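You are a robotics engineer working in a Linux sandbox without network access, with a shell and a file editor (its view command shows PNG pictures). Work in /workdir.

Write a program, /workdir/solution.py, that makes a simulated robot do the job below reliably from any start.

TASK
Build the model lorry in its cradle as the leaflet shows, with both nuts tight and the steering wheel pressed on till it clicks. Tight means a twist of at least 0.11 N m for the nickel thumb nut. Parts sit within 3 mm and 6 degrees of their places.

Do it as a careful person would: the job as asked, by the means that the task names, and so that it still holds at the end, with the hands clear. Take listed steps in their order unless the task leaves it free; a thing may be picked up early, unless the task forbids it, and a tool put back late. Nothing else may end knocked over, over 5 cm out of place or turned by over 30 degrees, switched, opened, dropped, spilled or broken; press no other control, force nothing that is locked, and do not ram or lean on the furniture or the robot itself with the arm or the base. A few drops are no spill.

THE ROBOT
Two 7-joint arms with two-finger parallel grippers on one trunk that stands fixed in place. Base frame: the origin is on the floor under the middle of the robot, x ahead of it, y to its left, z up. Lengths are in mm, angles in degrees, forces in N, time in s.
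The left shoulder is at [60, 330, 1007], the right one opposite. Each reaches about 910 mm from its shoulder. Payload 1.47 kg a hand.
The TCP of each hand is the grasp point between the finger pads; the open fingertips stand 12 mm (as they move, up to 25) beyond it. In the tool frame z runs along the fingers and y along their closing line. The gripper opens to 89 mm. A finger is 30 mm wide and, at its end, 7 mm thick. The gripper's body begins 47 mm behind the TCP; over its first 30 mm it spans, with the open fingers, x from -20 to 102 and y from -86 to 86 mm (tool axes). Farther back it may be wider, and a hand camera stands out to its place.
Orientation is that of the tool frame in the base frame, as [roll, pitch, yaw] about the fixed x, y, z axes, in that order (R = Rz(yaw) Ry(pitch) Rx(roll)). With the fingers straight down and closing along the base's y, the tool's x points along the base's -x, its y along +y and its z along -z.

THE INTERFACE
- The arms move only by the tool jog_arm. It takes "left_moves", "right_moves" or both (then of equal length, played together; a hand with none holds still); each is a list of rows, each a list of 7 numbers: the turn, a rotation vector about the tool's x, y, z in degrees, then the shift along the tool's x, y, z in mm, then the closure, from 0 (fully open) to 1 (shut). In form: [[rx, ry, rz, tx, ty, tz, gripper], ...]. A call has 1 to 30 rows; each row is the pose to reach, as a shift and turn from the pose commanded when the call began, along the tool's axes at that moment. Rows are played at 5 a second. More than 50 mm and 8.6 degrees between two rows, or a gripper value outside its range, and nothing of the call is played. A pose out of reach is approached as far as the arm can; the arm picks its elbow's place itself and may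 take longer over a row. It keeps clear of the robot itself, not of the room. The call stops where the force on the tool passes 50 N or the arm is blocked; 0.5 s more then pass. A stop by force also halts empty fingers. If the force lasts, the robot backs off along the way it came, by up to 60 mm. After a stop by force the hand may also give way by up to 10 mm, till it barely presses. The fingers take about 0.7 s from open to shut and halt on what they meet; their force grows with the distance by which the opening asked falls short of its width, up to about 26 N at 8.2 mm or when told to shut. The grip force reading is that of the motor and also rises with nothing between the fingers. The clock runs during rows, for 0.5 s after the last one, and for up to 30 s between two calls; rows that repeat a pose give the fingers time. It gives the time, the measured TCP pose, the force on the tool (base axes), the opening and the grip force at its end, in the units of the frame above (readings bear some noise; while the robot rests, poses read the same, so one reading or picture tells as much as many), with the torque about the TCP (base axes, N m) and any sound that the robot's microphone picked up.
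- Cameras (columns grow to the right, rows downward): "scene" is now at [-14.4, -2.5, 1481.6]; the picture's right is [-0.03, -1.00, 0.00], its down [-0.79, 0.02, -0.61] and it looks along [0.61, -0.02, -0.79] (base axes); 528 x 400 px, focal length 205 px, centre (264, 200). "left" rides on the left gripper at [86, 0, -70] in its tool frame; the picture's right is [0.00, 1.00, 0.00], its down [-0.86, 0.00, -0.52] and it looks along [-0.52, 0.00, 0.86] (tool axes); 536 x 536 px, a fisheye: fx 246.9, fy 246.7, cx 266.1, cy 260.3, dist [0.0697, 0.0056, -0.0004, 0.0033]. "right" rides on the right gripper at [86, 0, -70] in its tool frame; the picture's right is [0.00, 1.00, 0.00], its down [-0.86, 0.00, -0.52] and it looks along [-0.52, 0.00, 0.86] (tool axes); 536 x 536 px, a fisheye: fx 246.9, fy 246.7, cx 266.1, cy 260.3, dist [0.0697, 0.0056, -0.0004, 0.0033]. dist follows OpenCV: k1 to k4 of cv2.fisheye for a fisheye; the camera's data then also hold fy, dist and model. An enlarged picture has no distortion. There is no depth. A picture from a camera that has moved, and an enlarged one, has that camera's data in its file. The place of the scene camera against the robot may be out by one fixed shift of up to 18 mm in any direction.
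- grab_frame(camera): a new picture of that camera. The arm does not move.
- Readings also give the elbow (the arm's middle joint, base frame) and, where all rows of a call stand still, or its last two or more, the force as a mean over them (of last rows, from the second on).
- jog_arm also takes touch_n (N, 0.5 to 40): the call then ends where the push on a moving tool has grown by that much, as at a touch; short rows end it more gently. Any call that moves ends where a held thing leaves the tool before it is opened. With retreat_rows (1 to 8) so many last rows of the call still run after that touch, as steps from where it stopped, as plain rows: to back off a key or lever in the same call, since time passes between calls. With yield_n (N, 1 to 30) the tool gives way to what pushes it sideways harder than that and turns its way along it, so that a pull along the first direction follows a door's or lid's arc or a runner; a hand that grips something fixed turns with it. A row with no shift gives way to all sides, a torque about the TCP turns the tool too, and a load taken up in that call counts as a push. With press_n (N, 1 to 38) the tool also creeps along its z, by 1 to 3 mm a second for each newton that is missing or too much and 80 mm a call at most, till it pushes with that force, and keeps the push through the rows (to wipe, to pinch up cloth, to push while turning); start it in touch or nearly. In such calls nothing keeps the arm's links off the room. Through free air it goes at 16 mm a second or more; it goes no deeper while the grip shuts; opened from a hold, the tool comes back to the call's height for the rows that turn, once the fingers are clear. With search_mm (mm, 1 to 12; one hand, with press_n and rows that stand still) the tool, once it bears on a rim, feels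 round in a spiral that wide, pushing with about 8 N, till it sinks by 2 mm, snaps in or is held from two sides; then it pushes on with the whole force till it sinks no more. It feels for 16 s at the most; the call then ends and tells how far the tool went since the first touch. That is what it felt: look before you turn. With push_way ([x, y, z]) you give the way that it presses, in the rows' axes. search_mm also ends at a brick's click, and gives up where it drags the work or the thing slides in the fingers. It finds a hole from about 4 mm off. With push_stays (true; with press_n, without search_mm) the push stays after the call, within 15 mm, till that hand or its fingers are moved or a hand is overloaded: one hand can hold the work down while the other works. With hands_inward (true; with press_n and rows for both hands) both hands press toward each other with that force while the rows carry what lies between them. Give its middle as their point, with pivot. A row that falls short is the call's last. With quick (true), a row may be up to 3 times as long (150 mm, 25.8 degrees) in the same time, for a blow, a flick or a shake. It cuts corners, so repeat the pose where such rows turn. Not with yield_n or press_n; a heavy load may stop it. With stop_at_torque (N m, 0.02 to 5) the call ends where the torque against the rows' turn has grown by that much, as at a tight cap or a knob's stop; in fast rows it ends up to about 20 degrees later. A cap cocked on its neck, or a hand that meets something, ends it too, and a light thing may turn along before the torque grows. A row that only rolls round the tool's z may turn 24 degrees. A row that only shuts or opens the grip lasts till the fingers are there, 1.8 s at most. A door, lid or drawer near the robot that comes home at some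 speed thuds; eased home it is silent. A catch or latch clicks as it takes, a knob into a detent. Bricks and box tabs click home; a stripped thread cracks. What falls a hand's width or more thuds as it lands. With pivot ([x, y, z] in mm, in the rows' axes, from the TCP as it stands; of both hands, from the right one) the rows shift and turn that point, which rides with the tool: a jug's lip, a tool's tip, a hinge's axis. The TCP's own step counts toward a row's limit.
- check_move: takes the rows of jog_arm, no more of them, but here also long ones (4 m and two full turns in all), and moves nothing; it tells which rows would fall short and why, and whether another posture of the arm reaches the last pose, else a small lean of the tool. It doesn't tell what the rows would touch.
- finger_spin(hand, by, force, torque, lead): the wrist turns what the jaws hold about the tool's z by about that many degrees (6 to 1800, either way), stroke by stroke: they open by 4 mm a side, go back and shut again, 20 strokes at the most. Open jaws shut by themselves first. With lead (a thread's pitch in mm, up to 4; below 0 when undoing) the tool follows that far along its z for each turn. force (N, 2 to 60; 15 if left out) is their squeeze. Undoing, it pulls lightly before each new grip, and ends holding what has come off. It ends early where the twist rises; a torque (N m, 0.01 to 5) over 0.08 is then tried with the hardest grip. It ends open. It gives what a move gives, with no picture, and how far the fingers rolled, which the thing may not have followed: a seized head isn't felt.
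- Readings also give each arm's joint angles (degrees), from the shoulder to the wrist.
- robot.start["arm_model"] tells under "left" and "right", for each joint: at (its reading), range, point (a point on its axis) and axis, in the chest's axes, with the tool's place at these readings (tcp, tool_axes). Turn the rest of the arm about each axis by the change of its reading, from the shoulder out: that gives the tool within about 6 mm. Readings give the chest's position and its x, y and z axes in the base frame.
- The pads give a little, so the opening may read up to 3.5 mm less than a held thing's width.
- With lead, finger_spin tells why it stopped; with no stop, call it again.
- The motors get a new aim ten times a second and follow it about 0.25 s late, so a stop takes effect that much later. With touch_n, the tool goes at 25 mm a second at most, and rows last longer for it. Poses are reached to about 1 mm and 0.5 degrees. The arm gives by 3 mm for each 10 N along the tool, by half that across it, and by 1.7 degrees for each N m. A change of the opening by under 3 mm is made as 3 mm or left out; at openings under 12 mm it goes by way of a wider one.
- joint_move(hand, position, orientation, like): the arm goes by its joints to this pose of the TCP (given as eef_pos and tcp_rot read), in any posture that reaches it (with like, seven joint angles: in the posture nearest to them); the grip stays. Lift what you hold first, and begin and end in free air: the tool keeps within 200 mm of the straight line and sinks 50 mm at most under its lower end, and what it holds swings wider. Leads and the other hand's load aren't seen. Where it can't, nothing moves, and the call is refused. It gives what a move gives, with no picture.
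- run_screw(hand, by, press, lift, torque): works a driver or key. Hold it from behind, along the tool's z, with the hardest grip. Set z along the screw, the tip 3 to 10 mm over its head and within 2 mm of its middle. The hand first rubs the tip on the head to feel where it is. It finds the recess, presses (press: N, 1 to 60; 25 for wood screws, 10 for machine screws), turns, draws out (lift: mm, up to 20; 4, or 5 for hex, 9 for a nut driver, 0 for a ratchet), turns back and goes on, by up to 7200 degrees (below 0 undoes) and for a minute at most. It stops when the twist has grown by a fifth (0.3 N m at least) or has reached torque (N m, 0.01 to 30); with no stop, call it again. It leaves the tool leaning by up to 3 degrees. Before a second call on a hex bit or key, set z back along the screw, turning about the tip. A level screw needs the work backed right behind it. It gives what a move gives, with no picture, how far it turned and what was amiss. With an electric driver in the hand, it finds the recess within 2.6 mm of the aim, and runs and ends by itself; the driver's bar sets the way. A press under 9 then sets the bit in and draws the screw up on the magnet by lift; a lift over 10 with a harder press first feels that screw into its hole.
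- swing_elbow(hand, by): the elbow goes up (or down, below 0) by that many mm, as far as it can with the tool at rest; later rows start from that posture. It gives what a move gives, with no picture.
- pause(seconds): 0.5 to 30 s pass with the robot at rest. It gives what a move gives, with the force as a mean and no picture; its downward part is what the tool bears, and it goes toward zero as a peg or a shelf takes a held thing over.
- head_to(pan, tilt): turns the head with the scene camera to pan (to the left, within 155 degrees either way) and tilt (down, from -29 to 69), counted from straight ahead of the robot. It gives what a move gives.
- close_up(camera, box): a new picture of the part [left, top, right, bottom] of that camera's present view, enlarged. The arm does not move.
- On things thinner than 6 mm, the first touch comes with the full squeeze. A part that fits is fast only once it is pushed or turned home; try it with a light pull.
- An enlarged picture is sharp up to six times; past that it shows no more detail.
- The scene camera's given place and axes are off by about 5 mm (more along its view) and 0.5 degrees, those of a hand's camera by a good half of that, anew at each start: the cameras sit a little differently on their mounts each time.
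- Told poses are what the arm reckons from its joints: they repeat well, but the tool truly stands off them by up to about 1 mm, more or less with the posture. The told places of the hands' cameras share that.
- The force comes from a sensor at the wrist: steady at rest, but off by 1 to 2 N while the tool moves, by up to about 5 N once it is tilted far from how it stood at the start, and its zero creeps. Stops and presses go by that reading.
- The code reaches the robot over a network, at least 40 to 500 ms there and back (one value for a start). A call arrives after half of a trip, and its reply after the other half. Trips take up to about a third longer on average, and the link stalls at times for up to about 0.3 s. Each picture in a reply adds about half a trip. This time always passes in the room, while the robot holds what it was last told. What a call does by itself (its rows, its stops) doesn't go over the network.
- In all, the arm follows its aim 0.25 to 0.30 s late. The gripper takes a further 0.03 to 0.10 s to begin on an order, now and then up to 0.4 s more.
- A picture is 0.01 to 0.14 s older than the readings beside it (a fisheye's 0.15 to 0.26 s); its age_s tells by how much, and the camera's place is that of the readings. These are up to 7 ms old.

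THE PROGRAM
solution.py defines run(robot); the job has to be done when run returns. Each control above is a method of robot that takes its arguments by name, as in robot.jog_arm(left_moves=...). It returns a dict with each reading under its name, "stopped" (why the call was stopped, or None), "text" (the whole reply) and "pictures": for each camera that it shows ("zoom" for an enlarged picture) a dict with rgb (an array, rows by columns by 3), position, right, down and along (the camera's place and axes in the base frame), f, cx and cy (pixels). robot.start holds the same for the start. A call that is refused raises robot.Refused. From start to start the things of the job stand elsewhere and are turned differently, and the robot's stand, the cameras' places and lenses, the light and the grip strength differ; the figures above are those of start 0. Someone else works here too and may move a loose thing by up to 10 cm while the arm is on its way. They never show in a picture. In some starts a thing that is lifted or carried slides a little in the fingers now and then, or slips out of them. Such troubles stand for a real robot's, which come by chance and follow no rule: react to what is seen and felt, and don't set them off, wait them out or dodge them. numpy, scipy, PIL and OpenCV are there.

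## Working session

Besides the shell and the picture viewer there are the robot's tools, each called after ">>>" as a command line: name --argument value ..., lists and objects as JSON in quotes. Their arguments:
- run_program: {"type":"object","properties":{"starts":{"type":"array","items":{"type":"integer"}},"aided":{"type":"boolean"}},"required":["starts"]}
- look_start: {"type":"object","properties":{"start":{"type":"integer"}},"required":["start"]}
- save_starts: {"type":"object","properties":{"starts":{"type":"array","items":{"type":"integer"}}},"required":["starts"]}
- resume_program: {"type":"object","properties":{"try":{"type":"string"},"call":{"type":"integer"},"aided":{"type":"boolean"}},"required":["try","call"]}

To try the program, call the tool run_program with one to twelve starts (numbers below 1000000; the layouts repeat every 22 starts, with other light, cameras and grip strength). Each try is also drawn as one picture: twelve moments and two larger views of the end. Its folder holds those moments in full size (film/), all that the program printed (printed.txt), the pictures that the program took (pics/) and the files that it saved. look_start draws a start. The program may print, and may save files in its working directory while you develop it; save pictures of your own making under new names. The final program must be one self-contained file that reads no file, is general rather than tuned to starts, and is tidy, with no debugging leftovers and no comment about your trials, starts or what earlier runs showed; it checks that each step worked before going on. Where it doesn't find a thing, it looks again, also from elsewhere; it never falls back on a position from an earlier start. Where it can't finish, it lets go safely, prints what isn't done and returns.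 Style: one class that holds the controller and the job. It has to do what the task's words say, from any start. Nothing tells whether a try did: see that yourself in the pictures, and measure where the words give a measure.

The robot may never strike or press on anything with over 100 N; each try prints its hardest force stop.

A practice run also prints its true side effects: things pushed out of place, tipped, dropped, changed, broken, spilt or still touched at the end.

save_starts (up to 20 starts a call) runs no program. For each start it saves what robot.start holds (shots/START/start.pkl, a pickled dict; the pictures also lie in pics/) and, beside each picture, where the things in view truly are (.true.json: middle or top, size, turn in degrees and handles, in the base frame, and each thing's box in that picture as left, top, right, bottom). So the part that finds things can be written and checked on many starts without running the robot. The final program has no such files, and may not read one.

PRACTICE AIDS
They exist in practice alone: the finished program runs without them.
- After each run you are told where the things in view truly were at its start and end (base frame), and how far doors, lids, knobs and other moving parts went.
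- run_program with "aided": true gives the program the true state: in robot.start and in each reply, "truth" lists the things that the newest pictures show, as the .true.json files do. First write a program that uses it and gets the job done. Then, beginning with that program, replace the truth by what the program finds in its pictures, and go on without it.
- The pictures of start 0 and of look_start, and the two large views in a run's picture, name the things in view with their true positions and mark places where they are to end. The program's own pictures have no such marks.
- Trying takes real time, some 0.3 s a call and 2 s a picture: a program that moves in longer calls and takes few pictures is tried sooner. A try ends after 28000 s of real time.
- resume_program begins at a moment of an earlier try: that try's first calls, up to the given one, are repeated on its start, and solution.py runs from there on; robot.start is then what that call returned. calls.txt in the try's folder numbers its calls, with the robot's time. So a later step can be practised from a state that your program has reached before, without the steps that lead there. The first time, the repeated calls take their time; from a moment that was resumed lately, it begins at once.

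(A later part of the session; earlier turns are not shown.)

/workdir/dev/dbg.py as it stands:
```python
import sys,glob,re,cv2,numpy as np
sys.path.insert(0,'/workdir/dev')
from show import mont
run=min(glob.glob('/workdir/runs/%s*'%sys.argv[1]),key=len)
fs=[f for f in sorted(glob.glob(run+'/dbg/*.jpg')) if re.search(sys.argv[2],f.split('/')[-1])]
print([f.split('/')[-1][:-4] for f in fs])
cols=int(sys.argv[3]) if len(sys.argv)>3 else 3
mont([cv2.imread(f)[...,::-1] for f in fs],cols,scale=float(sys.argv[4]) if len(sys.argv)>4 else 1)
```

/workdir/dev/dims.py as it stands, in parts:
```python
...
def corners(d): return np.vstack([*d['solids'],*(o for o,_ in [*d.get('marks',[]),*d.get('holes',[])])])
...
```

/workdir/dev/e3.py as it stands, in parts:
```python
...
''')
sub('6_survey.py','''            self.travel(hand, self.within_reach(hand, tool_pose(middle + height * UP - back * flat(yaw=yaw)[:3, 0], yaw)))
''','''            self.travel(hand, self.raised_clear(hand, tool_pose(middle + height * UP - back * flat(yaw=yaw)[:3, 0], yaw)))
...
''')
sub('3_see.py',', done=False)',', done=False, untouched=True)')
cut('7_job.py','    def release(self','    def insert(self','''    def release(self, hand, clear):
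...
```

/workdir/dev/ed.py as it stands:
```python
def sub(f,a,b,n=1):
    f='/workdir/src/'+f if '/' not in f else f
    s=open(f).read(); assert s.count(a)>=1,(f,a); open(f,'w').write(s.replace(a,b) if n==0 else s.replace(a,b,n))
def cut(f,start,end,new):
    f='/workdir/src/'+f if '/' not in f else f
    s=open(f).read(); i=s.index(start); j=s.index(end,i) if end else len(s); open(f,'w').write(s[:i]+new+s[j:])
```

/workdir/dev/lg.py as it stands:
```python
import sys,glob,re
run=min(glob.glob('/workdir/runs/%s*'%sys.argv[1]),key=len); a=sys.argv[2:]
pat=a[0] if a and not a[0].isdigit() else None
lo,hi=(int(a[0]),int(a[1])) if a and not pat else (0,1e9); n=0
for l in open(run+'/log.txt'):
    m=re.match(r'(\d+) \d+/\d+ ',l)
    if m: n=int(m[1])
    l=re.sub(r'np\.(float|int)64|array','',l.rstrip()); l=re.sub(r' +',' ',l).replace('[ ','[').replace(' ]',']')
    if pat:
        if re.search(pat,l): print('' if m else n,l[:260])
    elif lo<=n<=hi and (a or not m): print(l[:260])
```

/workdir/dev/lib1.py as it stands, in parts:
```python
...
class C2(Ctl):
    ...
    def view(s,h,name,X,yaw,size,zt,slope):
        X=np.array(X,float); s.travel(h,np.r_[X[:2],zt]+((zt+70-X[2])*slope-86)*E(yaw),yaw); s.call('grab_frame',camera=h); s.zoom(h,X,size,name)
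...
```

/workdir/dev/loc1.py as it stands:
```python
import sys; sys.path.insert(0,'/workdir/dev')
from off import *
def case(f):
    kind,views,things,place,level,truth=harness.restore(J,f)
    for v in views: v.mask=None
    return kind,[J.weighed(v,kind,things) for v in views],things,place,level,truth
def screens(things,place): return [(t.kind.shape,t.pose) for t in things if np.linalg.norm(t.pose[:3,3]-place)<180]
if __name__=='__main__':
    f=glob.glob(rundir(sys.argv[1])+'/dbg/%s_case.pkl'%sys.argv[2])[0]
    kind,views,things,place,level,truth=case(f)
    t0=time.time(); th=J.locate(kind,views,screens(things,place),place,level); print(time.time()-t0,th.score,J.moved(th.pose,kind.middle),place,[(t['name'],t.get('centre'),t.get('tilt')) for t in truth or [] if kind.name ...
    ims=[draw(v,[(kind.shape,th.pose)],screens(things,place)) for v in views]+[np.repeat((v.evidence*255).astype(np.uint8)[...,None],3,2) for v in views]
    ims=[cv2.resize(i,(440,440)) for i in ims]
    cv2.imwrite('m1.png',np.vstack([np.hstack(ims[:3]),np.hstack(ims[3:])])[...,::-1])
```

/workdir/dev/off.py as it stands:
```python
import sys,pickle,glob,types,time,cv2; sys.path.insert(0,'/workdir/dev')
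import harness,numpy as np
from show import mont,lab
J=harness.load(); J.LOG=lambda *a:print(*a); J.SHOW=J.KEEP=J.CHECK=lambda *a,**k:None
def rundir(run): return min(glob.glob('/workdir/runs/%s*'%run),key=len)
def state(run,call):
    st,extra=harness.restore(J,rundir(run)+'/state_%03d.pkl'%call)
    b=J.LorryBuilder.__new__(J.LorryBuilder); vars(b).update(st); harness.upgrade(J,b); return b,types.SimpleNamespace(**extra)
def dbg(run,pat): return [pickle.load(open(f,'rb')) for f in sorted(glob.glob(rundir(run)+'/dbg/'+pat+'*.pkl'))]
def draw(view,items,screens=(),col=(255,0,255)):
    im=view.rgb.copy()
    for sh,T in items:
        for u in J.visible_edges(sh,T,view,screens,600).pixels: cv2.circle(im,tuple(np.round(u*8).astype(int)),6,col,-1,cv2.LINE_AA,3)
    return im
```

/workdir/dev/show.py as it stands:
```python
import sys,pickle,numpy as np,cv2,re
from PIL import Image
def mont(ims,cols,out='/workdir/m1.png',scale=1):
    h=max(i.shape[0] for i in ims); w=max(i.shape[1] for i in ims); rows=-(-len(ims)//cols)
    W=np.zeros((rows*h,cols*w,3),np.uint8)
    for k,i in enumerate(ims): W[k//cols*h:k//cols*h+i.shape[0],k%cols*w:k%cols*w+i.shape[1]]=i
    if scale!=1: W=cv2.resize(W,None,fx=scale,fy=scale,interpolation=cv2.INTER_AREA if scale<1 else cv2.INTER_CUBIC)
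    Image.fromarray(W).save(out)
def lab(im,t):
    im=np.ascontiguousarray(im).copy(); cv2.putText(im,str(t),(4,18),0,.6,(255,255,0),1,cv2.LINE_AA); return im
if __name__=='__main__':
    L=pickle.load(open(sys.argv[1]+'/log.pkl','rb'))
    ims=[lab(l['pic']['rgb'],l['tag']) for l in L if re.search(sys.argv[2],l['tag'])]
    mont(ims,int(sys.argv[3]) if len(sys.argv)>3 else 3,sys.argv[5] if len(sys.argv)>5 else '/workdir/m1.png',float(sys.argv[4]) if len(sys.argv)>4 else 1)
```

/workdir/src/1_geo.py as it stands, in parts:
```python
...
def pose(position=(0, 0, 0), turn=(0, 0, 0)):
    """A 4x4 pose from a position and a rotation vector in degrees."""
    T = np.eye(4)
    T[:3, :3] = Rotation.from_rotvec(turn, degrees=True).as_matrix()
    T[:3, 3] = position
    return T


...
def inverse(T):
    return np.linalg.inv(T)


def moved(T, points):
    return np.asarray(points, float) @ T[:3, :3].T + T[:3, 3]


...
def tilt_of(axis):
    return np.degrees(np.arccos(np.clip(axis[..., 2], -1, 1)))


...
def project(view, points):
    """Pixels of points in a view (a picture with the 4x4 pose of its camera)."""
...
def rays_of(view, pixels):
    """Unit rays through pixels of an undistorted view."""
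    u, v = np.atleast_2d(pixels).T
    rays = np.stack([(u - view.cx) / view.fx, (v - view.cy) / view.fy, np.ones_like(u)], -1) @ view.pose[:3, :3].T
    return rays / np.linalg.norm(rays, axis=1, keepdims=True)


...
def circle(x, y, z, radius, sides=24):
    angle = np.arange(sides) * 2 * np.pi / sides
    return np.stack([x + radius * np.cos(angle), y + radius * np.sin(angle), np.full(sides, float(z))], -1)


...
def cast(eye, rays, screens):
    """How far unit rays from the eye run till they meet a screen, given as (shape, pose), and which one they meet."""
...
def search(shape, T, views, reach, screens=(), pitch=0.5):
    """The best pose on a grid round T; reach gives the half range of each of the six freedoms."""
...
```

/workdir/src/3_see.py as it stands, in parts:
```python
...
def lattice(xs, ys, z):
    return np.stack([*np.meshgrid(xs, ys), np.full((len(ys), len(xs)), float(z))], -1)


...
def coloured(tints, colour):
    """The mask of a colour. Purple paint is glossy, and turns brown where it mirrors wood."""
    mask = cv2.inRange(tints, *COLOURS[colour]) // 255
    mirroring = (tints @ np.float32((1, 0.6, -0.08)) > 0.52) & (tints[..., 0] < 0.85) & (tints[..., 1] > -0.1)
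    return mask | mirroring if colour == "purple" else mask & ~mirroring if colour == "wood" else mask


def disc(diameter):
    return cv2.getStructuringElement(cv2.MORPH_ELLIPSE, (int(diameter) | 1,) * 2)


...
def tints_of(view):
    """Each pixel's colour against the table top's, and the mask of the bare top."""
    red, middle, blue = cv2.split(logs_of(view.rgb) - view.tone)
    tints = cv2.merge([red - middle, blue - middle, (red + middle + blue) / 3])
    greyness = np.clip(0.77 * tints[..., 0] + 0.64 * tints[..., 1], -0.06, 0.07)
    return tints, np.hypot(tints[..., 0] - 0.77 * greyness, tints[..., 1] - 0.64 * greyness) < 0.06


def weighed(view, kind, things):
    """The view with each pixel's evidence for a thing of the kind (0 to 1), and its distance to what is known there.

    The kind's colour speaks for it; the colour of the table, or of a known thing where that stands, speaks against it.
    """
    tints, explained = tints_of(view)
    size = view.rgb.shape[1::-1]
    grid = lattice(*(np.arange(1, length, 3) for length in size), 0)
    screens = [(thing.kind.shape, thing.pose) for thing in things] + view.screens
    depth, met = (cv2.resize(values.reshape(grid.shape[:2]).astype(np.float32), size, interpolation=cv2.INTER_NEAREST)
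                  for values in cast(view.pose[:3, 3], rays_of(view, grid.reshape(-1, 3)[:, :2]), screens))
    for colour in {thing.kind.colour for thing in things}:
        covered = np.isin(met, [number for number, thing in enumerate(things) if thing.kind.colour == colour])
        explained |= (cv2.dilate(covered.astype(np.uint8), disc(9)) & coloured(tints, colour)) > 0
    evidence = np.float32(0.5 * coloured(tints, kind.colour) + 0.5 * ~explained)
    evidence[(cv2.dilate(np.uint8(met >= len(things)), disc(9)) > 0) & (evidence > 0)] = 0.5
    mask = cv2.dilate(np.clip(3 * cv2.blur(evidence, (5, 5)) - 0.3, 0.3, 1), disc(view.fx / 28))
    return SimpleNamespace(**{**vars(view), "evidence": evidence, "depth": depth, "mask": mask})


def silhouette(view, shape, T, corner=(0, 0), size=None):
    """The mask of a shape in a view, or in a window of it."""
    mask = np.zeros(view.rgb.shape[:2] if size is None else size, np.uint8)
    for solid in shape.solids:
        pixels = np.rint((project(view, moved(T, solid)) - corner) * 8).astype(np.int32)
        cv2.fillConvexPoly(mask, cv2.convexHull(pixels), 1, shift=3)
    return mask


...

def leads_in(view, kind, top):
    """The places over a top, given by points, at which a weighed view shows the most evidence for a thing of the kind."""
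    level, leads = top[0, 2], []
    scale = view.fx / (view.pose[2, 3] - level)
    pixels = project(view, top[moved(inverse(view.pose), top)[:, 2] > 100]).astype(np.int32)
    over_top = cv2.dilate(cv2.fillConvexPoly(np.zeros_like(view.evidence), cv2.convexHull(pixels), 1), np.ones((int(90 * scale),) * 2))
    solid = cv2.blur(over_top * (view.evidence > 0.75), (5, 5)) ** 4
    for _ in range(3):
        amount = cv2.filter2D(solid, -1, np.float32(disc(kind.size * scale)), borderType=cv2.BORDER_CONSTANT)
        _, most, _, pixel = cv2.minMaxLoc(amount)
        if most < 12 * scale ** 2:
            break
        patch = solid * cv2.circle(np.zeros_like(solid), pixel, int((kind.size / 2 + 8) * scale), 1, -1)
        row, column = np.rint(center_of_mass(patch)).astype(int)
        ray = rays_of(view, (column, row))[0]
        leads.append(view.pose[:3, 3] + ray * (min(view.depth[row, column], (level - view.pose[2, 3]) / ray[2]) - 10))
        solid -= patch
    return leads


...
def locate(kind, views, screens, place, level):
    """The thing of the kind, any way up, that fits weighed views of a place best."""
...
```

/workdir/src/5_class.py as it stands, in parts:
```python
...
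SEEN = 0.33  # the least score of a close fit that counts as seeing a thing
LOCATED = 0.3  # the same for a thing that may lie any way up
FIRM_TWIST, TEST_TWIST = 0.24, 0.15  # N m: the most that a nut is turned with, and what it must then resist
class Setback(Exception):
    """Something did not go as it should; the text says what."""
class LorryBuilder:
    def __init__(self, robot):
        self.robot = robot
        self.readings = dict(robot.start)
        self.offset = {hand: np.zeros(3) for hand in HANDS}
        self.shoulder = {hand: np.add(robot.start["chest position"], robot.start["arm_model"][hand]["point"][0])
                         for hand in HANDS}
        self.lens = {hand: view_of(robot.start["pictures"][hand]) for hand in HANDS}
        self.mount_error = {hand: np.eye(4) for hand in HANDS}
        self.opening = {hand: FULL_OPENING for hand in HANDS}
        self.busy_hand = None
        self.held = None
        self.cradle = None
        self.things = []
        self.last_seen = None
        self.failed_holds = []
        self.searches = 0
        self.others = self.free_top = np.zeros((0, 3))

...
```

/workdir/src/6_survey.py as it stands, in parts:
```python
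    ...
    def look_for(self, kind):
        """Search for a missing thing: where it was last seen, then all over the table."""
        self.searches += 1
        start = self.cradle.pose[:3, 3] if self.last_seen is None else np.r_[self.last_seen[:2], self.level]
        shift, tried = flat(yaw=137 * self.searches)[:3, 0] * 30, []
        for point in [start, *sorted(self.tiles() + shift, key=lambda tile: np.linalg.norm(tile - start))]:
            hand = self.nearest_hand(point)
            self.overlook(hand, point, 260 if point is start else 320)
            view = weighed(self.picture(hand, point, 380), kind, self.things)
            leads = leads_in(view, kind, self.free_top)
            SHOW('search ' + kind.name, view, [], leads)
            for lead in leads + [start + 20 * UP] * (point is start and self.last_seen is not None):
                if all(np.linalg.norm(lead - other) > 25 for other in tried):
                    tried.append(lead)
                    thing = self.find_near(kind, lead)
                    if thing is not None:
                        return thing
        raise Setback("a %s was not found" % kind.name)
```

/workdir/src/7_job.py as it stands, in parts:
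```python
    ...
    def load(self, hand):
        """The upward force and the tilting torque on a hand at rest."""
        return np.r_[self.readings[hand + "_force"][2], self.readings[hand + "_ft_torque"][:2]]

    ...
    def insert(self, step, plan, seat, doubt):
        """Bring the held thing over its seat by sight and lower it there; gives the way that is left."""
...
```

View /workdir/m1.png

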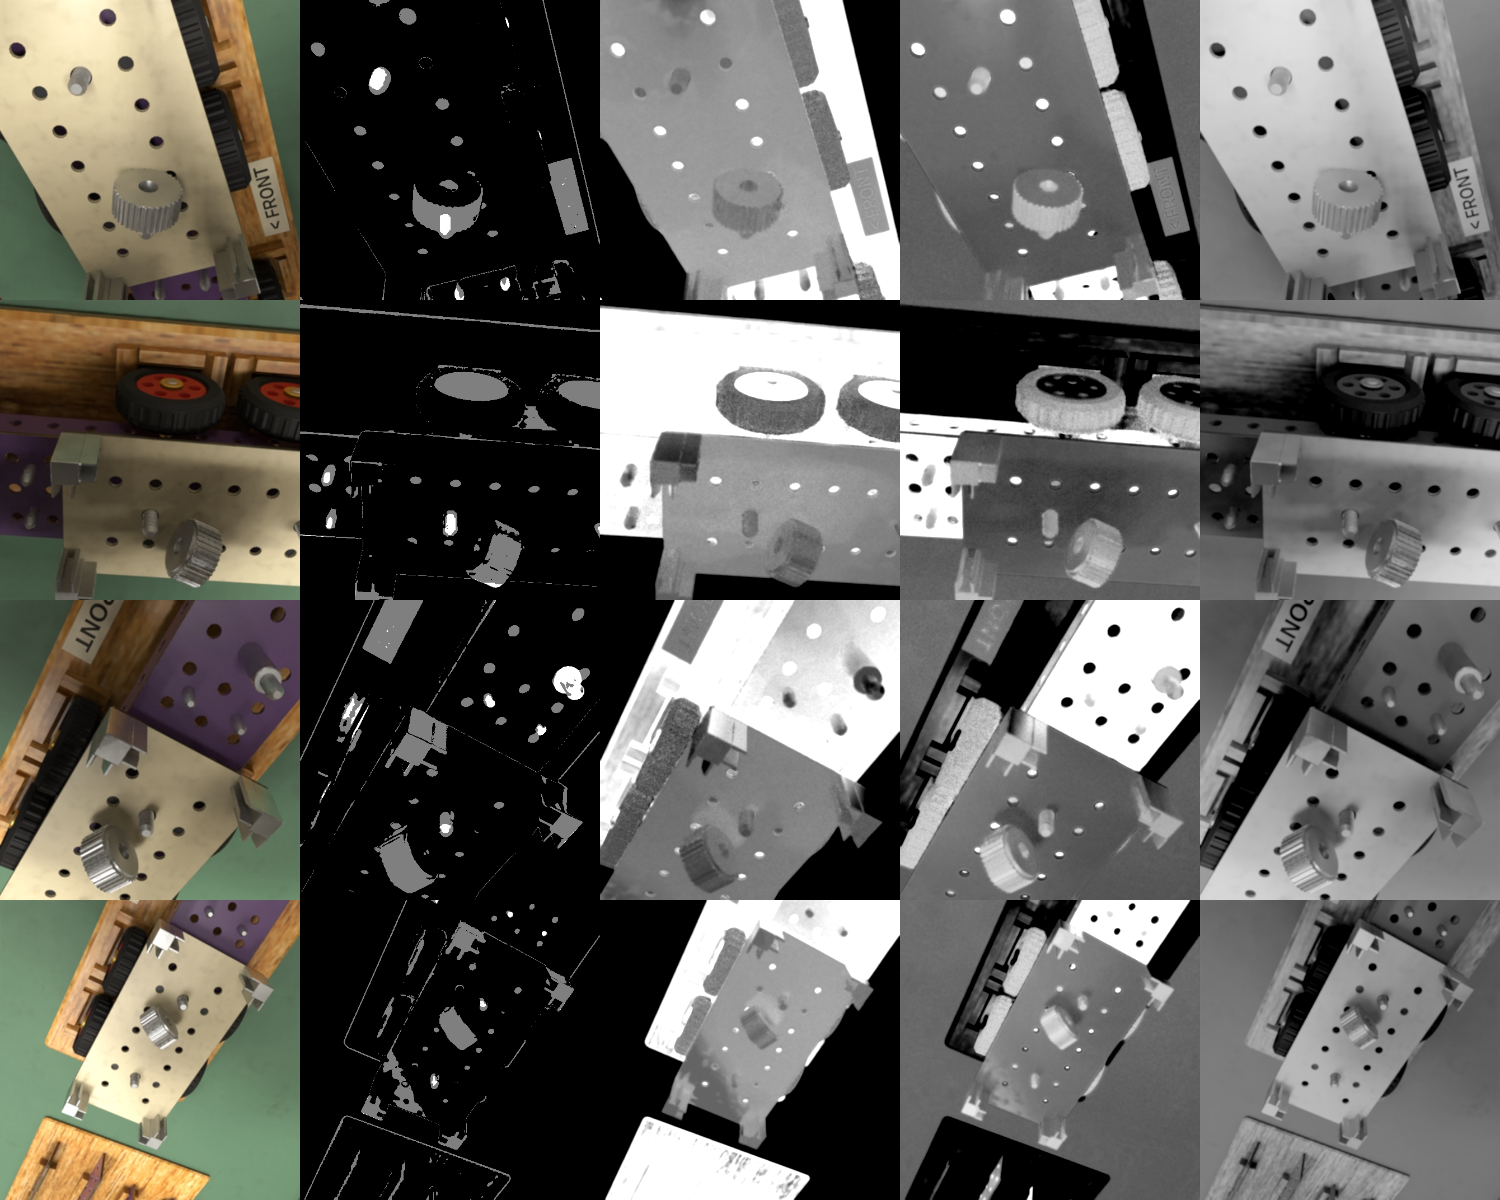

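```bash
cd /workdir/dev && cat > e4.py <<'E'
from ed import *
cut('3_see.py','def weighed(','def silhouette(','''def weighed(view, kind, things):
    """The view with each pixel's evidence for a thing of the kind (0 to 1), and its distance to what is known there.

    The kind's colour speaks for it; the colour of the table, or of a known thing where that stands, speaks against it.
    The fingers and the metal fittings of known things tell nothing.
    """
    tints, explained = tints_of(view)
    size, own = view.rgb.shape[1::-1], coloured(tints, kind.colour)
    grid = lattice(*(np.arange(1, length, 3) for length in size), 0)
    mute = view.screens + [(fittings_of(thing.kind.shape), thing.pose) for thing in things if thing.kind in (CRADLE, CHASSIS, BED)]
    screens = mute + [(thing.kind.shape, thing.pose) for thing in things]
    depth, met = (cv2.resize(values.reshape(grid.shape[:2]).astype(np.float32), size, interpolation=cv2.INTER_NEAREST)
                  for values in cast(view.pose[:3, 3], rays_of(view, grid.reshape(-1, 3)[:, :2]), screens))
    for colour in {thing.kind.colour for thing in things}:
        covered = np.isin(met, [number for number, thing in enumerate(things, len(mute)) if thing.kind.colour == colour])
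        fitting = coloured(tints, colour) & ~(own * ((kind.colour, colour) == ("nickel", "cream")))
        explained |= (cv2.dilate(covered.astype(np.uint8), disc(9)) & fitting) > 0
    evidence = np.float32(0.5 * own + 0.5 * ~explained)
    evidence[(cv2.dilate(np.uint8((met >= 0) & (met < len(mute))), disc(9)) > 0) & (evidence > 0)] = 0.5
    mask = cv2.dilate(np.clip(3 * cv2.blur(evidence, (5, 5)) - 0.3, 0.3, 1), disc(view.fx / 28))
    return SimpleNamespace(**{**vars(view), "evidence": evidence, "depth": depth, "mask": mask})


''')
sub('3_see.py','def weighed(','''def fittings_of(shape):
    return SimpleNamespace(solids=shape.solids[1:], planes=shape.planes[1:])


def weighed(''')
cut('3_see.py','def leads_in(','    for _ in range(3):','''def leads_in(view, kind, top, ignored):
    """Where, over the points of a top and off the ignored ones, a weighed view shows most evidence for the kind."""
    level, leads = top[0, 2], []
    scale = view.fx / (view.pose[2, 3] - level)

    def pixels_of(points):
        return project(view, points[moved(inverse(view.pose), points)[:, 2] > 80]).astype(np.int32)

    wanted = cv2.fillConvexPoly(np.zeros_like(view.evidence), cv2.convexHull(pixels_of(top)), 1)
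    wanted = cv2.dilate(wanted, np.ones((int(90 * scale),) * 2))
    for pixel in pixels_of(ignored).tolist():
        cv2.circle(wanted, pixel, int(12 * scale), 0, -1)
    solid = cv2.blur(wanted * (view.evidence > 0.75), (5, 5)) ** 4
''')
sub('6_survey.py','leads_in(view, kind, self.free_top)','leads_in(view, kind, self.free_top, self.others[:0 if self.last_seen is None else None])')
sub('6_survey.py','''        raise Setback("a %s was not found" % kind.name)''','''        self.last_seen = None
        raise Setback("a %s was not found" % kind.name)''')
E
python3 e4.py; cat > locall.py <<'E'
from loc1 import *
import re
from multiprocessing import Pool
def one(f):
    kind,views,things,place,level,truth=case(f)
    th=J.locate(kind,views,screens(things,place),place,level); m=J.moved(th.pose,kind.middle); c=J.moved(th.pose,(kind.shape.corners.min(0)+kind.shape.corners.max(0))/2)
    known=[J.moved(t.pose,(kind.shape.corners.min(0)+kind.shape.corners.max(0))/2) for t in things if t.kind is kind]
    tr=[t for t in truth or [] if kind.name in t['name'] and not (kind is J.CAB and 'roof' in t['name']) and 'centre' in t and all(np.linalg.norm(k-t['centre'])>7 for k in known)]
    t=min(tr,key=lambda t:np.linalg.norm(t['centre']-c),default=None)
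    return '%s %s %s %.2f tilt %d '%(f.split('/')[-3],f.split('/')[-1][:-9],kind.name,th.score,J.tilt_of(th.pose[:3,2]))+('err %.0f off %.0f z%d tilt %s'%(np.linalg.norm(t['centre']-c),np.linalg.norm(t['centre']-place),t['centre'][2]-740,t.get('tilt')) if t else 'at %s'%c.round())
if __name__=='__main__':
    fs=[f for f in sorted(glob.glob('/workdir/runs/*/dbg/*_case.pkl')) if re.search(sys.argv[1],f) and not (len(sys.argv)>2 and re.search(sys.argv[2],f))]
    J.LOG=lambda *a:None
    with Pool(2) as p:
        for r in p.imap(one,fs): print(r)
E
cd ..; time OMP_NUM_THREADS=1 OPENBLAS_NUM_THREADS=1 python3 dev/locall.py 045_ 'start4/dbg/[4-9]|start10/dbg/[67]'
```

```text
045_start1 160 chassis 0.74 tilt 0 err 5 off 30 z49 tilt 0
045_start1 480 radiator 0.25 tilt 120 err 225 off 200 z17 tilt 0
045_start1 489 radiator 0.17 tilt 19 err 253 off 224 z17 tilt 0
045_start1 500 radiator 0.08 tilt 65 err 216 off 186 z17 tilt 0
045_start1 509 radiator 0.09 tilt 103 err 202 off 190 z17 tilt 0
045_start1 518 radiator 0.94 tilt 0 err 3 off 4 z17 tilt 0
045_start10 110 wheel set 0.77 tilt 0 err 2 off 9 z19 tilt 2
045_start10 179 chassis 0.76 tilt 0 err 4 off 30 z49 tilt 0
045_start10 223 nut 0.43 tilt 81 at [ 352. -456.  747.]
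045_start10 267 nut 0.10 tilt 68 at [ 614. -696.  763.]
045_start10 276 nut 0.09 tilt 82 at [ 609. -676.  783.]
045_start10 285 nut 0.12 tilt 88 at [ 615. -669.  771.]
045_start10 294 nut 0.49 tilt 28 at [ 398. -700.  747.]
045_start10 324 nut 0.10 tilt 65 at [ 615. -694.  759.]
045_start10 333 nut 0.10 tilt 65 at [ 615. -696.  758.]
045_start10 342 nut 0.09 tilt 71 at [ 621. -672.  756.]
045_start10 351 nut 0.63 tilt 86 at [ 393. -697.  749.]
045_start4 112 wheel set 0.55 tilt 9 err 2 off 6 z25 tilt 9
045_start4 200 load bed 0.75 tilt 6 err 4 off 8 z15 tilt 6
045_start4 222 load bed 0.77 tilt 3 err 4 off 7 z15 tilt 4
045_start4 247 load bed 0.74 tilt 0 err 3 off 7 z14 tilt 2
045_start4 309 nut 0.17 tilt 89 err 242 off 265 z65 tilt 90
045_start4 318 nut 0.10 tilt 83 err 204 off 212 z65 tilt 90
045_start4 327 nut 0.40 tilt 85 err 1 off 48 z65 tilt 90
045_start4 336 nut 0.42 tilt 74 err 2 off 38 z65 tilt 90
045_start4 348 nut 0.09 tilt 83 err 226 off 223 z65 tilt 90
045_start4 357 nut 0.00 tilt 1 err 113 off 97 z65 tilt 90
045_start4 369 nut 0.08 tilt 54 err 360 off 408 z65 tilt 90
045_start4 378 nut 0.11 tilt 41 err 311 off 372 z65 tilt 90
045_start4 387 nut 0.11 tilt 66 err 345 off 382 z65 tilt 90
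045_start4 399 nut 0.27 tilt 87 err 103 off 163 z65 tilt 90
045_start6 095 wheel set 0.67 tilt 0 err 2 off 8 z19 tilt 39
045_start6 130 wheel set 0.69 tilt 0 err 1 off 12 z19 tilt 116
045_start6 204 wheel set 0.70 tilt 0 err 1 off 8 z19 tilt 0
045_start6 231 wheel set 0.63 tilt 8 err 1 off 5 z25 tilt 17
045_start6 277 chassis 0.63 tilt 0 err 4 off 92 z28 tilt 1
045_start6 488 end board 0.24 tilt 61 err 201 off 211 z18 tilt 0
045_start6 497 end board 0.31 tilt 61 err 201 off 211 z18 tilt 0
045_start6 510 end board 0.68 tilt 0 err 1 off 12 z18 tilt 0
045_start6 558 side board 0.15 tilt 85 err 239 off 250 z82 tilt 17
045_start6 569 side board 0.17 tilt 51 err 226 off 219 z82 tilt 17
045_start6 580 side board 0.15 tilt 74 err 237 off 226 z82 tilt 17
045_start6 589 side board 0.63 tilt 17 err 1 off 63 z82 tilt 17
045_start6 636 side board 0.19 tilt 64 err 250 off 184 z18 tilt 6
045_start6 645 side board 0.11 tilt 64 err 248 off 250 z18 tilt 6
045_start6 654 side board 0.20 tilt 85 err 138 off 2 z18 tilt 6
045_start6 663 side board 0.14 tilt 83 err 226 off 138 z18 tilt 6
045_start6 675 side board 0.15 tilt 62 err 243 off 238 z18 tilt 6
045_start6 690 side board 0.21 tilt 51 err 279 off 172 z18 tilt 6
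045_start6 702 side board 0.18 tilt 85 err 292 off 324 z18 tilt 6
045_start6 711 side board 0.13 tilt 80 err 351 off 292 z18 tilt 6
045_start6 720 side board 0.12 tilt 61 err 277 off 365 z18 tilt 6
045_start6 729 side board 0.14 tilt 34 err 99 off 25 z18 tilt 6
045_start6 743 side board 0.15 tilt 80 err 204 off 307 z18 tilt 6
045_start6 755 side board 0.18 tilt 77 err 459 off 463 z18 tilt 6
045_start6 764 side board 0.13 tilt 76 err 477 off 459 z18 tilt 6
045_start6 773 side board 0.15 tilt 72 err 193 off 286 z18 tilt 6
045_start6 788 side board 0.14 tilt 37 err 246 off 183 z18 tilt 6
045_start6 797 side board 0.16 tilt 31 err 122 off 2 z18 tilt 6
045_start6 806 side board 0.39 tilt 0 err 1 off 120 z18 tilt 6
045_start6 855 seat 0.86 tilt 0 err 1 off 3 z13 tilt 0
045_start6 926 radiator 0.13 tilt 89 err 263 off 217 z21 tilt 0
045_start6 935 radiator 0.12 tilt 116 err 275 off 236 z21 tilt 0
045_start6 944 radiator 0.76 tilt 0 err 3 off 8 z21 tilt 0
real	2m1.399s
user	3m48.404s
sys	0m3.577s
```

```bash
cd /workdir && sed -i 's/^LOCATED = 0.3 /LOCATED = 0.34 /' src/4_plan.py && python3 dev/ev.py 045_start10 205 400 | grep -v "^[0-9]* \(found\|cal\|cradle\|holder\|search\|sits\)" | cut -c1-170; python3 dev/ev.py 045_start10 630 690 | grep -v "^[0-9]* \(found\|cal\|cradle\|holder\|search\|sits\)" | cut -c1-170; python3 dev/dbg.py 045_start10 '^(22.|23.|24.|294|29[5-9]|351)_' 3 0.45
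```

```text
206 grasp [0.24 -0.45 -0.89]
210 INJECT nut height 84.0 w 0.0
210 SETBACK the nut slipped out of the fingers
222 locate nut 0.43 [351.08 -456.64 744.17] 61.59
222 plan nut (right, c12.8 w19, tip, [9.31, -0, -8.1], [-36.96, 1.59, -0.05], [-134.55, -60, 0], goal 0 room 5.5) 
225 refit nut [0.35 0.35] [-0.19 0.26 0.02] 0.28
225 plan nut (right, c12.4 w19, tip, [-8.31, 0, -6.37], [-36.68, 1.59, -0.05], [-44.55, -60, 0], goal 0 room 4.3) 
231 grasp [0.16 0.28 -0.22]
233 SETBACK the nut is not seen in the fingers
238 REACH row 10 (row 10: joint 1 at its end (1 is at the shoulder); short by 25.0 mm and 0.0 de
238 SETBACK the right arm was stopped on its way
239 REACH row 1 (row 1: joint 1 at its end (1 is at the shoulder); short by 16.0 mm and 0.0 degr
241 REACH row 8 (row 8: joint 1 at its end (1 is at the shoulder); short by 35.0 mm and 0.0 degr
241 SETBACK the right arm was stopped on its way
242 REACH row 1 (row 1: joint 1 at its end (1 is at the shoulder); short by 16.0 mm and 0.0 degr
244 REACH row 8 (row 8: joint 1 at its end (1 is at the shoulder); short by 36.0 mm and 0.0 degr
244 SETBACK the right arm was stopped on its way
244 plan nut (right, c4.2 w19, tip, [0, 0, 7], [-59.69, -0.01, 0.05], [45.45, -0, 0], goal 0 room 20.0) 
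246 247 joint_move REFUSED it found no way there; nothing moved
246 SETBACK joint_move was refused (it found no way there; nothing moved)
266 locate nut 0.07 [621.8 -695.78 749.15] 50.16
275 locate nut 0.1 [613.67 -691.67 762.62] 68.52
284 locate nut 0.08 [617.03 -695 754.23] 53.46
293 locate nut 0.39 [398.82 -699.65 746.48] 82.4
297 joint_move
293 plan nut (right, c11.3 w19, tip, [-3.49, -0, -7], [14.4, 7.6, 0.27], [-0, 70, 0], goal 2 room 7.0) (+7)
299 refit nut [0.37 0.38] [0.17 0.33 0.01] -4.81
299 plan nut (right, c10.8 w19, tip, [-3.49, -0, -7], [9.6, 7.6, 0.27], [-0, 70, 0], goal 2 room 7.0) 
305 grasp [0.18 0.22 0.06]
323 locate nut 0.1 [614.54 -698.17 758.66] 63.96
332 locate nut 0.08 [613.28 -708.51 770.26] 85.33
341 locate nut 0.15 [613.42 -708.89 754.09] 85.77
350 locate nut 0.64 [392.56 -697.29 749.01] 86.59
350 plan nut (right, c16.8 w19, tip, [4.02, 0, 18.43], [175.65, -16.59, -0.39], [45.45, 70, 0], goal 1 room 20.0) 
353 refit nut [0.56 0.56] [0.32 -0.39 -0.07] 0.27
353 plan nut (right, c16.8 w19, tip, [4.02, 0, 18.43], [175.92, -16.59, -0.39], [45.45, 70, 0], goal 1 room 20.0) 
359 grasp [-0.98 0.31 0.42]
370 down 0.3
372 placed nut [0.6 0.6 0.57 0.5]
630 placed radiator [0.87 0.87 0.87 0.59]
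630 plan steering wheel (right, c8.9 w19, tip, [6.35, -0, 6.39], [89.93, -10, -0], [90.88, -10, 0], goal 0 room 20.0) 
633 refit steering wheel [0.9 0.9] [-1.05 0.48 -0.03] 0.0
633 plan steering wheel (right, c8.9 w19, tip, [6.35, -0, 6.39], [89.93, -10, -0], [90.88, -10, 0], goal 0 room 20.0) 
639 grasp [0.09 -0.66 0.64]
642 INJECT steering wheel height 22.0 w 0.0
642 SETBACK the steering wheel slipped out of the fingers
654 locate steering wheel 0.83 [268.38 -91.33 740.94] 179.54
654 plan steering wheel None (+26)
654 SETBACK no hold suits the steering wheel
667 locate steering wheel 0.82 [268.26 -91.21 740.63] 179.52
667 plan steering wheel None (+26)
667 SETBACK no hold suits the steering wheel
680 locate steering wheel 0.85 [268.45 -91.29 740.77] 179.77
680 plan steering wheel None (+26)
680 SETBACK no hold suits the steering wheel
['223_locate_nut', '226_refit_nut', '235_hand_nut', '294_locate_nut', '351_locate_nut']
```

View /workdir/m1.png

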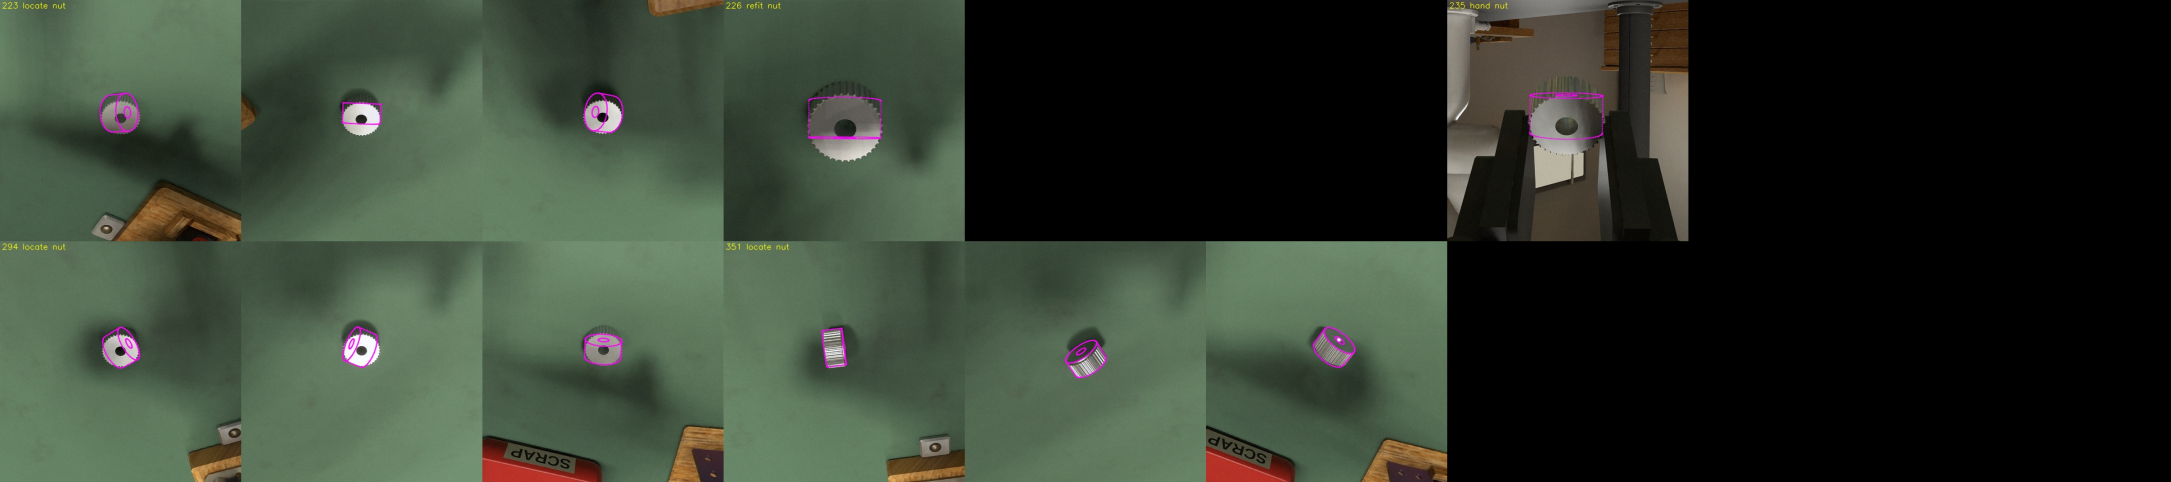

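```bash
cd /workdir && python3 dev/lg.py 045_start10 226 250 | cut -c1-190; python3 - <<'E'
import sys; sys.path.insert(0,'/workdir/dev')
from off import *
b,_=state('045_start10',63) if 0 else state('045_start10',int(sorted(glob.glob(rundir('045_start10')+'/state_*'))[1][-7:-4]))
print(b.shoulder, b.robot if 0 else '')
import pickle
s=pickle.load(open('/workdir/shots/10/start.pkl','rb')); print(s['arm_model']['right']['range'], s['arm_model']['right']['axis'], s['arm_model']['right']['point'], s['arm_model']['right']['at'])
E
```

```text
227 310/439 jog_a r 2 [337.6, -446.7, 812.6] [179.7, -1.6, -36.6] w 49.5 F [-0.7, -0.1, 0.5] [-90, -48, 75, 158, 60, 55, -29]
228 311/441 jog_a r 5 [339.4, -447.7, 788.9] [179.7, -1.6, -36.6] w 28.8 F [-0.9, 0.0, 0.4] [-95, -45, 82, 158, 64, 50, -31]
229 312/443 jog_a r 2 {'touch_n': 3} [339.3, -447.9, 773.7] [179.7, -1.6, -36.6] w 28.8 F [-0.8, -0.2, 0.3] [-98, -43, 87, 158, 67, 47, -32]
230 312/444 jog_a r 4 {'touch_n': 3} [339.2, -447.7, 767.5] [179.7, -1.5, -36.6] w 28.8 F [-0.7, 0.0, 0.3] [-100, -42, 89, 158, 68, 46, -33]
231 313/446 jog_a r 2 [339.2, -447.8, 767.5] [179.7, -1.5, -36.6] w 20.0 F [-0.7, 0.0, 0.2] [-100, -42, 89, 158, 68, 46, -33]
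grasp [0.16 0.28 -0.22] [0.25 0.09 0.08] 20.0
232 314/447 jog_a r 3 [338.4, -447.9, 812.7] [179.7, -1.5, -36.6] w 20.0 F [-0.9, -0.2, 0.0] [-90, -47, 75, 158, 60, 55, -29]
233 315/450 jog_a r 13 [410.8, -356.3, 873.7] [-179.9, 60.0, -44.6] w 20.0 F [-1.0, 0.4, -0.4] [-153, -48, 120, 101, 42, 120, -5]
 truth in hand [154.85 -140.08 -10.6] tilt 0
 truth in hand [155.06 -140.24 -10.59] tilt 0
 apparent 8.63
 hand nut [0.24 0.29] [-0.21 0.17 -0.05] [-0. -0.01 0.]
SETBACK the nut is not seen in the fingers
236 319/452 jog_a r 2 [410.7, -356.4, 904.1] [-179.9, 60.0, -44.6] w 20.0 F [-0.7, 0.6, -0.3] [-152, -45, 118, 100, 40, 123, -4]
237 319/453 jog_a r 2 [410.8, -356.3, 903.9] [-179.9, 60.0, -44.6] w 20.0 F [-0.8, 0.5, -0.3] [-152, -45, 118, 100, 40, 123, -4]
238 321/456 jog_a r 13 [507.5, -456.5, 876.7] [179.8, 59.8, -55.0] w 20.0 F [-1.0, 0.5, 0.5] [-176, -82, 93, 60, 80, 151, -2] {'right hand out of reach, approached as far as the arm can': 'r
SETBACK the right arm was stopped on its way
239 322/457 jog_a r 2 [507.0, -454.9, 889.8] [179.7, 59.8, -54.9] w 20.0 F [-1.0, 0.6, 0.0] [-175, -81, 93, 60, 79, 152, -1] {'right hand out of reach, approached as far as the arm can': 'ro
240 323/458 jog_a r 2 [507.1, -455.1, 889.9] [179.8, 59.7, -54.9] w 20.0 F [-1.0, 0.5, 0.0] [-175, -81, 92, 60, 79, 152, -1]
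241 324/460 jog_a r 11 [507.3, -455.5, 871.9] [-179.8, 59.5, -53.4] w 20.0 F [-0.9, 0.3, 0.1] [-175, -84, 91, 60, 81, 152, -3] {'right hand out of reach, approached as far as the arm can': '
SETBACK the right arm was stopped on its way
242 325/461 jog_a r 2 [507.0, -454.0, 884.9] [-179.9, 59.5, -53.4] w 20.0 F [-1.0, 0.2, -0.1] [-175, -80, 94, 60, 78, 151, -2] {'right hand out of reach, approached as far as the arm can': '
243 325/462 jog_a r 2 [507.1, -454.3, 885.0] [-179.9, 59.5, -53.4] w 20.0 F [-0.9, 0.2, -0.2] [-175, -80, 94, 60, 78, 151, -2]
244 327/465 jog_a r 11 [508.3, -454.9, 865.8] [179.7, 59.6, -53.1] w 20.0 F [-0.9, 0.6, -0.1] [-175, -83, 93, 59, 80, 150, -3] {'right hand out of reach, approached as far as the arm can': '
SETBACK the right arm was stopped on its way
plan nut ('right', 'c4.2 w19', 'tip', ([0., 0., 7.]), ([-59.69, -0.01, 0.05]), ([45.45, -0. , 0.]), 'goal 0 room 20.0')
245 329/467 jog_a r 2 [508.4, -454.8, 865.7] [179.6, 59.6, -53.2] w 20.0 F [-0.8, 0.5, -0.1] [-175, -83, 93, 59, 80, 150, -3]
246 330/470 jog_a r 16 [502.7, -454.2, 1119.1] [179.7, 0.1, -15.4] w 20.0 F [-0.9, 0.1, 0.1] [-139, -69, 52, 88, 65, 125, -47]
247 joint_move REFUSED it found no way there; nothing moved
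SETBACK joint_move was refused (it found no way there; nothing moved)
248 332/472 jog_a r 2 [501.6, -454.4, 1149.3] [179.8, 0.1, -15.4] w 20.0 F [-0.8, 0.3, -0.1] [-140, -64, 52, 82, 64, 127, -45]
249 332/473 jog_a r 2 [501.6, -454.4, 1149.1] [179.7, 0.1, -15.4] w 20.0 F [-0.8, 0.3, 0.0] [-140, -64, 52, 82, 64, 127, -45]
250 334/477 jog_a r 15 [388.0, -689.3, 791.7] [-180.0, -0.1, -47.2] w 20.0 F [-0.8, 0.3, -0.1] [-158, -93, 84, 118, 90, 97, -48]
{'left': array([  60. ,  330.1, 1007. ]), 'right': array([  60. , -329.9, 1007. ])} 
[[-175.0, 175.0], [-116.0, 118.0], [-175.0, 175.0], [-3.0, 181.0], [-175.0, 175.0], [-95.0, 178.0], [-175.0, 175.0]] [[0.0, 0.0, 1.0], [0.8405, 0.5418, 0.0], [-0.3128, 0.4851, 0.8166], [0.6366, 0.7451, -0.1988], [0.7358, -0.6641, -0.1327], [0.67, 0.7424, -0.0006], [-0.0005, -0.0003, -1.0]] [[60.0, -330.0, 0.0], [60.0, -330.0, 0.0], [-31.6, -187.9, 239.3], [5.4, -211.9, 267.7], [275.3, -434.5, 297.5], [275.3, -434.5, 297.5], [331.6, -485.5, 200.5]] [-57.19, -35.26, 20.15, 131.35, 11.54, 82.38, 137.89]
```

```bash
cd /workdir && f() { python3 dev/ev.py 045_start6 $1 $2 | grep -v "^[0-9]* \(found\|cal\|cradle\|holder\|search\|sits\)" | cut -c1-150; echo; }; f 80 131; f 455 476; f 508 546; f 587 626; f 805 826;  f 943 1050
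```

```text
82 INJECT wheel set height 55.0 w 0.0
82 SETBACK the wheel set slipped out of the fingers
94 locate wheel set 0.67 [569.88 215.49 760.11] 0.0
94 plan wheel set (left, c2.1 w4, tip, [0, 0, 12.22], [51.24, -0, 0], [0.03, -0, 0], goal 0 room 15.4) 
97 refit wheel set [0.64 0.64] [0.04 -0.38 -0.57] -0.11
97 plan wheel set (left, c2.0 w4, tip, [0, 0, 12.22], [51.13, 0, 0], [0.03, -0, 0], goal 0 room 15.1) 
103 grasp [-0.44 0.07 -0.55]
111 down 0.1
113 placed wheel set [0.61 0.61 0.46 0.37]
113 plan wheel set (left, c2.2 w4, tip, [0, 0, 12.22], [5.28, -0, 0], [0.3, -0, 0], goal 0 room 20.0) (+1)
116 refit wheel set [0.03 0.04] [-3.98 -6.09 -0.01] -0.7
116 SETBACK the wheel set is not where it was
129 locate wheel set 0.69 [529.52 286.14 759.76] 0.0

458 grasp [0.27 0.87 -0.24]
466 down -0.3
468 placed end board [0.84 0.83 0.77 0.72]

509 locate end board 0.68 [738.42 -216.55 758.27] 0.28
509 plan end board (right, c3.2 w1, tip, [0, 0, 21], [-95.99, -0.02, -0.28], [0.52, -0, 0], goal 0 room 12.4) 
512 refit end board [0.8 0.8] [0.05 -0.03 0.03] 0.1
512 plan end board (right, c3.2 w1, tip, [0, 0, 21], [-95.89, -0.02, -0.28], [0.52, -0, 0], goal 0 room 12.5) 
518 grasp [0.38 0.25 0.44]
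530 down 0.2
532 placed end board [0.82 0.81 0.75 0.7]
532 plan side board (right, c2.1 w1, tip, [-0, 0, 8], [-96.15, 0, 0], [-89.65, -0, 0], goal 0 room 12.3) (+1)
535 refit side board [0.79 0.79] [-0.5 -3.19 -0.31] -0.0
535 plan side board (right, c1.8 w1, tip, [-0, 0, 8], [-96.15, 0, 0], [-89.65, -0, 0], goal 0 room 12.0) 
541 grasp [-0.47 0.63 -0.74]
545 INJECT side board height 97.0 w 0.0
545 SETBACK the side board slipped out of the fingers

588 locate side board 0.65 [657.1 -16.31 822.68] 17.4
588 plan side board (right, c3.4 w1, tip, [0, -0, 8], [-89.97, -17.4, -0.03], [90.35, 0, 0], goal 0 room 9.8) 
591 refit side board [0.69 0.69] [-0.21 -0.24 -0.26] 0.12
591 plan side board (right, c3.4 w1, tip, [-0, 0, 8], [-89.85, -17.4, -0.03], [-89.65, -0, 0], goal 0 room 9.7) 
597 grasp [0.16 0.86 -0.49]
609 down -0.8
611 placed side board [0.75 0.75 0.73 0.71]
611 plan side board (right, c1.8 w1, tip, [-0, 0, 8], [-96.15, 0, 0], [90.41, -0, 0], goal 0 room 12.3) 
614 refit side board [0.74 0.74] [-0.9 -3.02 -0.35] -0.08
614 plan side board (right, c1.8 w1, tip, [-0, 0, 8], [-96.23, 0, 0], [90.41, -0, 0], goal 0 room 12.0) 
620 grasp [-0.73 -0.42 0.23]
623 INJECT side board height 49.0 w 0.0
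623 SETBACK the side board slipped out of the fingers

805 locate side board 0.39 [628.48 -204.41 757.71] 0.39
805 plan side board (right, c1.9 w1, tip, [-0, 0, 8], [-96.24, 0.08, -0.38], [90.41, -0, 0], goal 0 room 10.8) 
808 refit side board [0.42 0.42] [-1.22 -1.26 -0.11] -0.05
808 plan side board (right, c1.9 w1, tip, [-0, 0, 8], [-96.29, 0.08, -0.38], [90.41, -0, 0], goal 0 room 10.7) 
814 grasp [-0.57 0.05 0.13]
826 down -0.1

943 locate radiator 0.45 [633.22 117.41 761.49] 15.73
943 plan radiator (left, c6.1 w36, tip, [11.65, 0, 2.97], [93.23, 5.49, -2.78], [89.88, -10, 0], goal 0 room 8.4) 
947 refit radiator [0.42 0.37] [-0.53 0.18 -0.13] 3.85
947 plan radiator (left, c5.9 w36, tip, [11.65, 0, 2.97], [97.08, 5.49, -2.78], [89.88, -10, 0], goal 0 room 8.5) 
953 grasp [-0.67 -0.21 0.78]
955 apparent 1.73 SLID
985 down 8.3
1021 down 6.5
```

```bash
cd /workdir && python3 dev/ev.py 045_start6 129 160 | grep -v sits | cut -c1-150; python3 dev/ev.py 045_start6 468 478 | cut -c1-150; grep -B3 "SETBACK the left arm" runs/045_start6/log.txt | cut -c1-330; python3 dev/dbg.py 045_start6 '^(624_s|654_l|729_l|806_l|944_l|948_r|95._h)' 2 0.5
```

```text
129 locate wheel set 0.69 [529.52 286.14 759.76] 0.0
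129 plan wheel set (left, c2.6 w4, tip, [0, 0, 12.22], [17.16, -0, 0], [0.3, -0, 0], goal 0 room 20.0) 
134 refit wheel set [0.64 0.64] [-0.04 -0.31 -0.55] -0.1
134 plan wheel set (left, c2.2 w4, tip, [0, 0, 12.22], [17.06, 0, 0], [0.3, -0, 0], goal 0 room 20.0) 
140 grasp [-0.1 0.73 -0.27]
145 REACH row 3 (row 3: joint 1 at its end (1 is at the shoulder); short by 11.0 mm and 0.0 degr
145 SETBACK the left arm was stopped on its way
146 REACH row 1 (row 1: joint 1 at its end (1 is at the shoulder); short by 10.0 mm and 0.0 degr
156 joint_move
153 plan wheel set (left, c2.2 w4, tip, [0, 0, 12.22], [-10.8, -0, 0], [0.27, -0, 0], goal 0 room 20.0) 
158 refit wheel set [0.7 0.71] [0.29 -1.05 -0.11] 0.15
468 placed end board [0.84 0.83 0.77 0.72]
468 sits [-0.1 0.04 -0.2] [-0.5 0.06 -0.23] aside 0.2 rise -0.2
471 search end board []
476 search end board [[594.85, -65.45, 783.12]]
error [43.99  0.32] [-0.18  0.05 -0.47]
144 215/331 jog_a l 2  [588.5, -30.2, 807.0] [-179.9, -0.2, 0.7] w 4.0 F [0.5, -0.1, -0.3] [175, -63, -117, 78, -57, 72, 63]  
145 216/332 jog_a l 6  [621.3, -29.8, 803.1] [-179.9, -0.2, 0.2] w 4.0 F [0.0, 0.0, -0.5] [175, -84, -91, 66, -85, 91, 62]  {'left hand out of reach, approached as far as the arm can': 'row 3 (row 3: joint 1 at its end (1 is at the shoulder); short by 11.0 mm and 0.0 degrees)'}
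SETBACK the left arm was stopped on its way
['654_locate_side_board', '729_locate_side_board', '806_locate_side_board', '944_locate_radiator', '948_refit_radiator', '956_hand_radiator', '959_hand_radiator']
```

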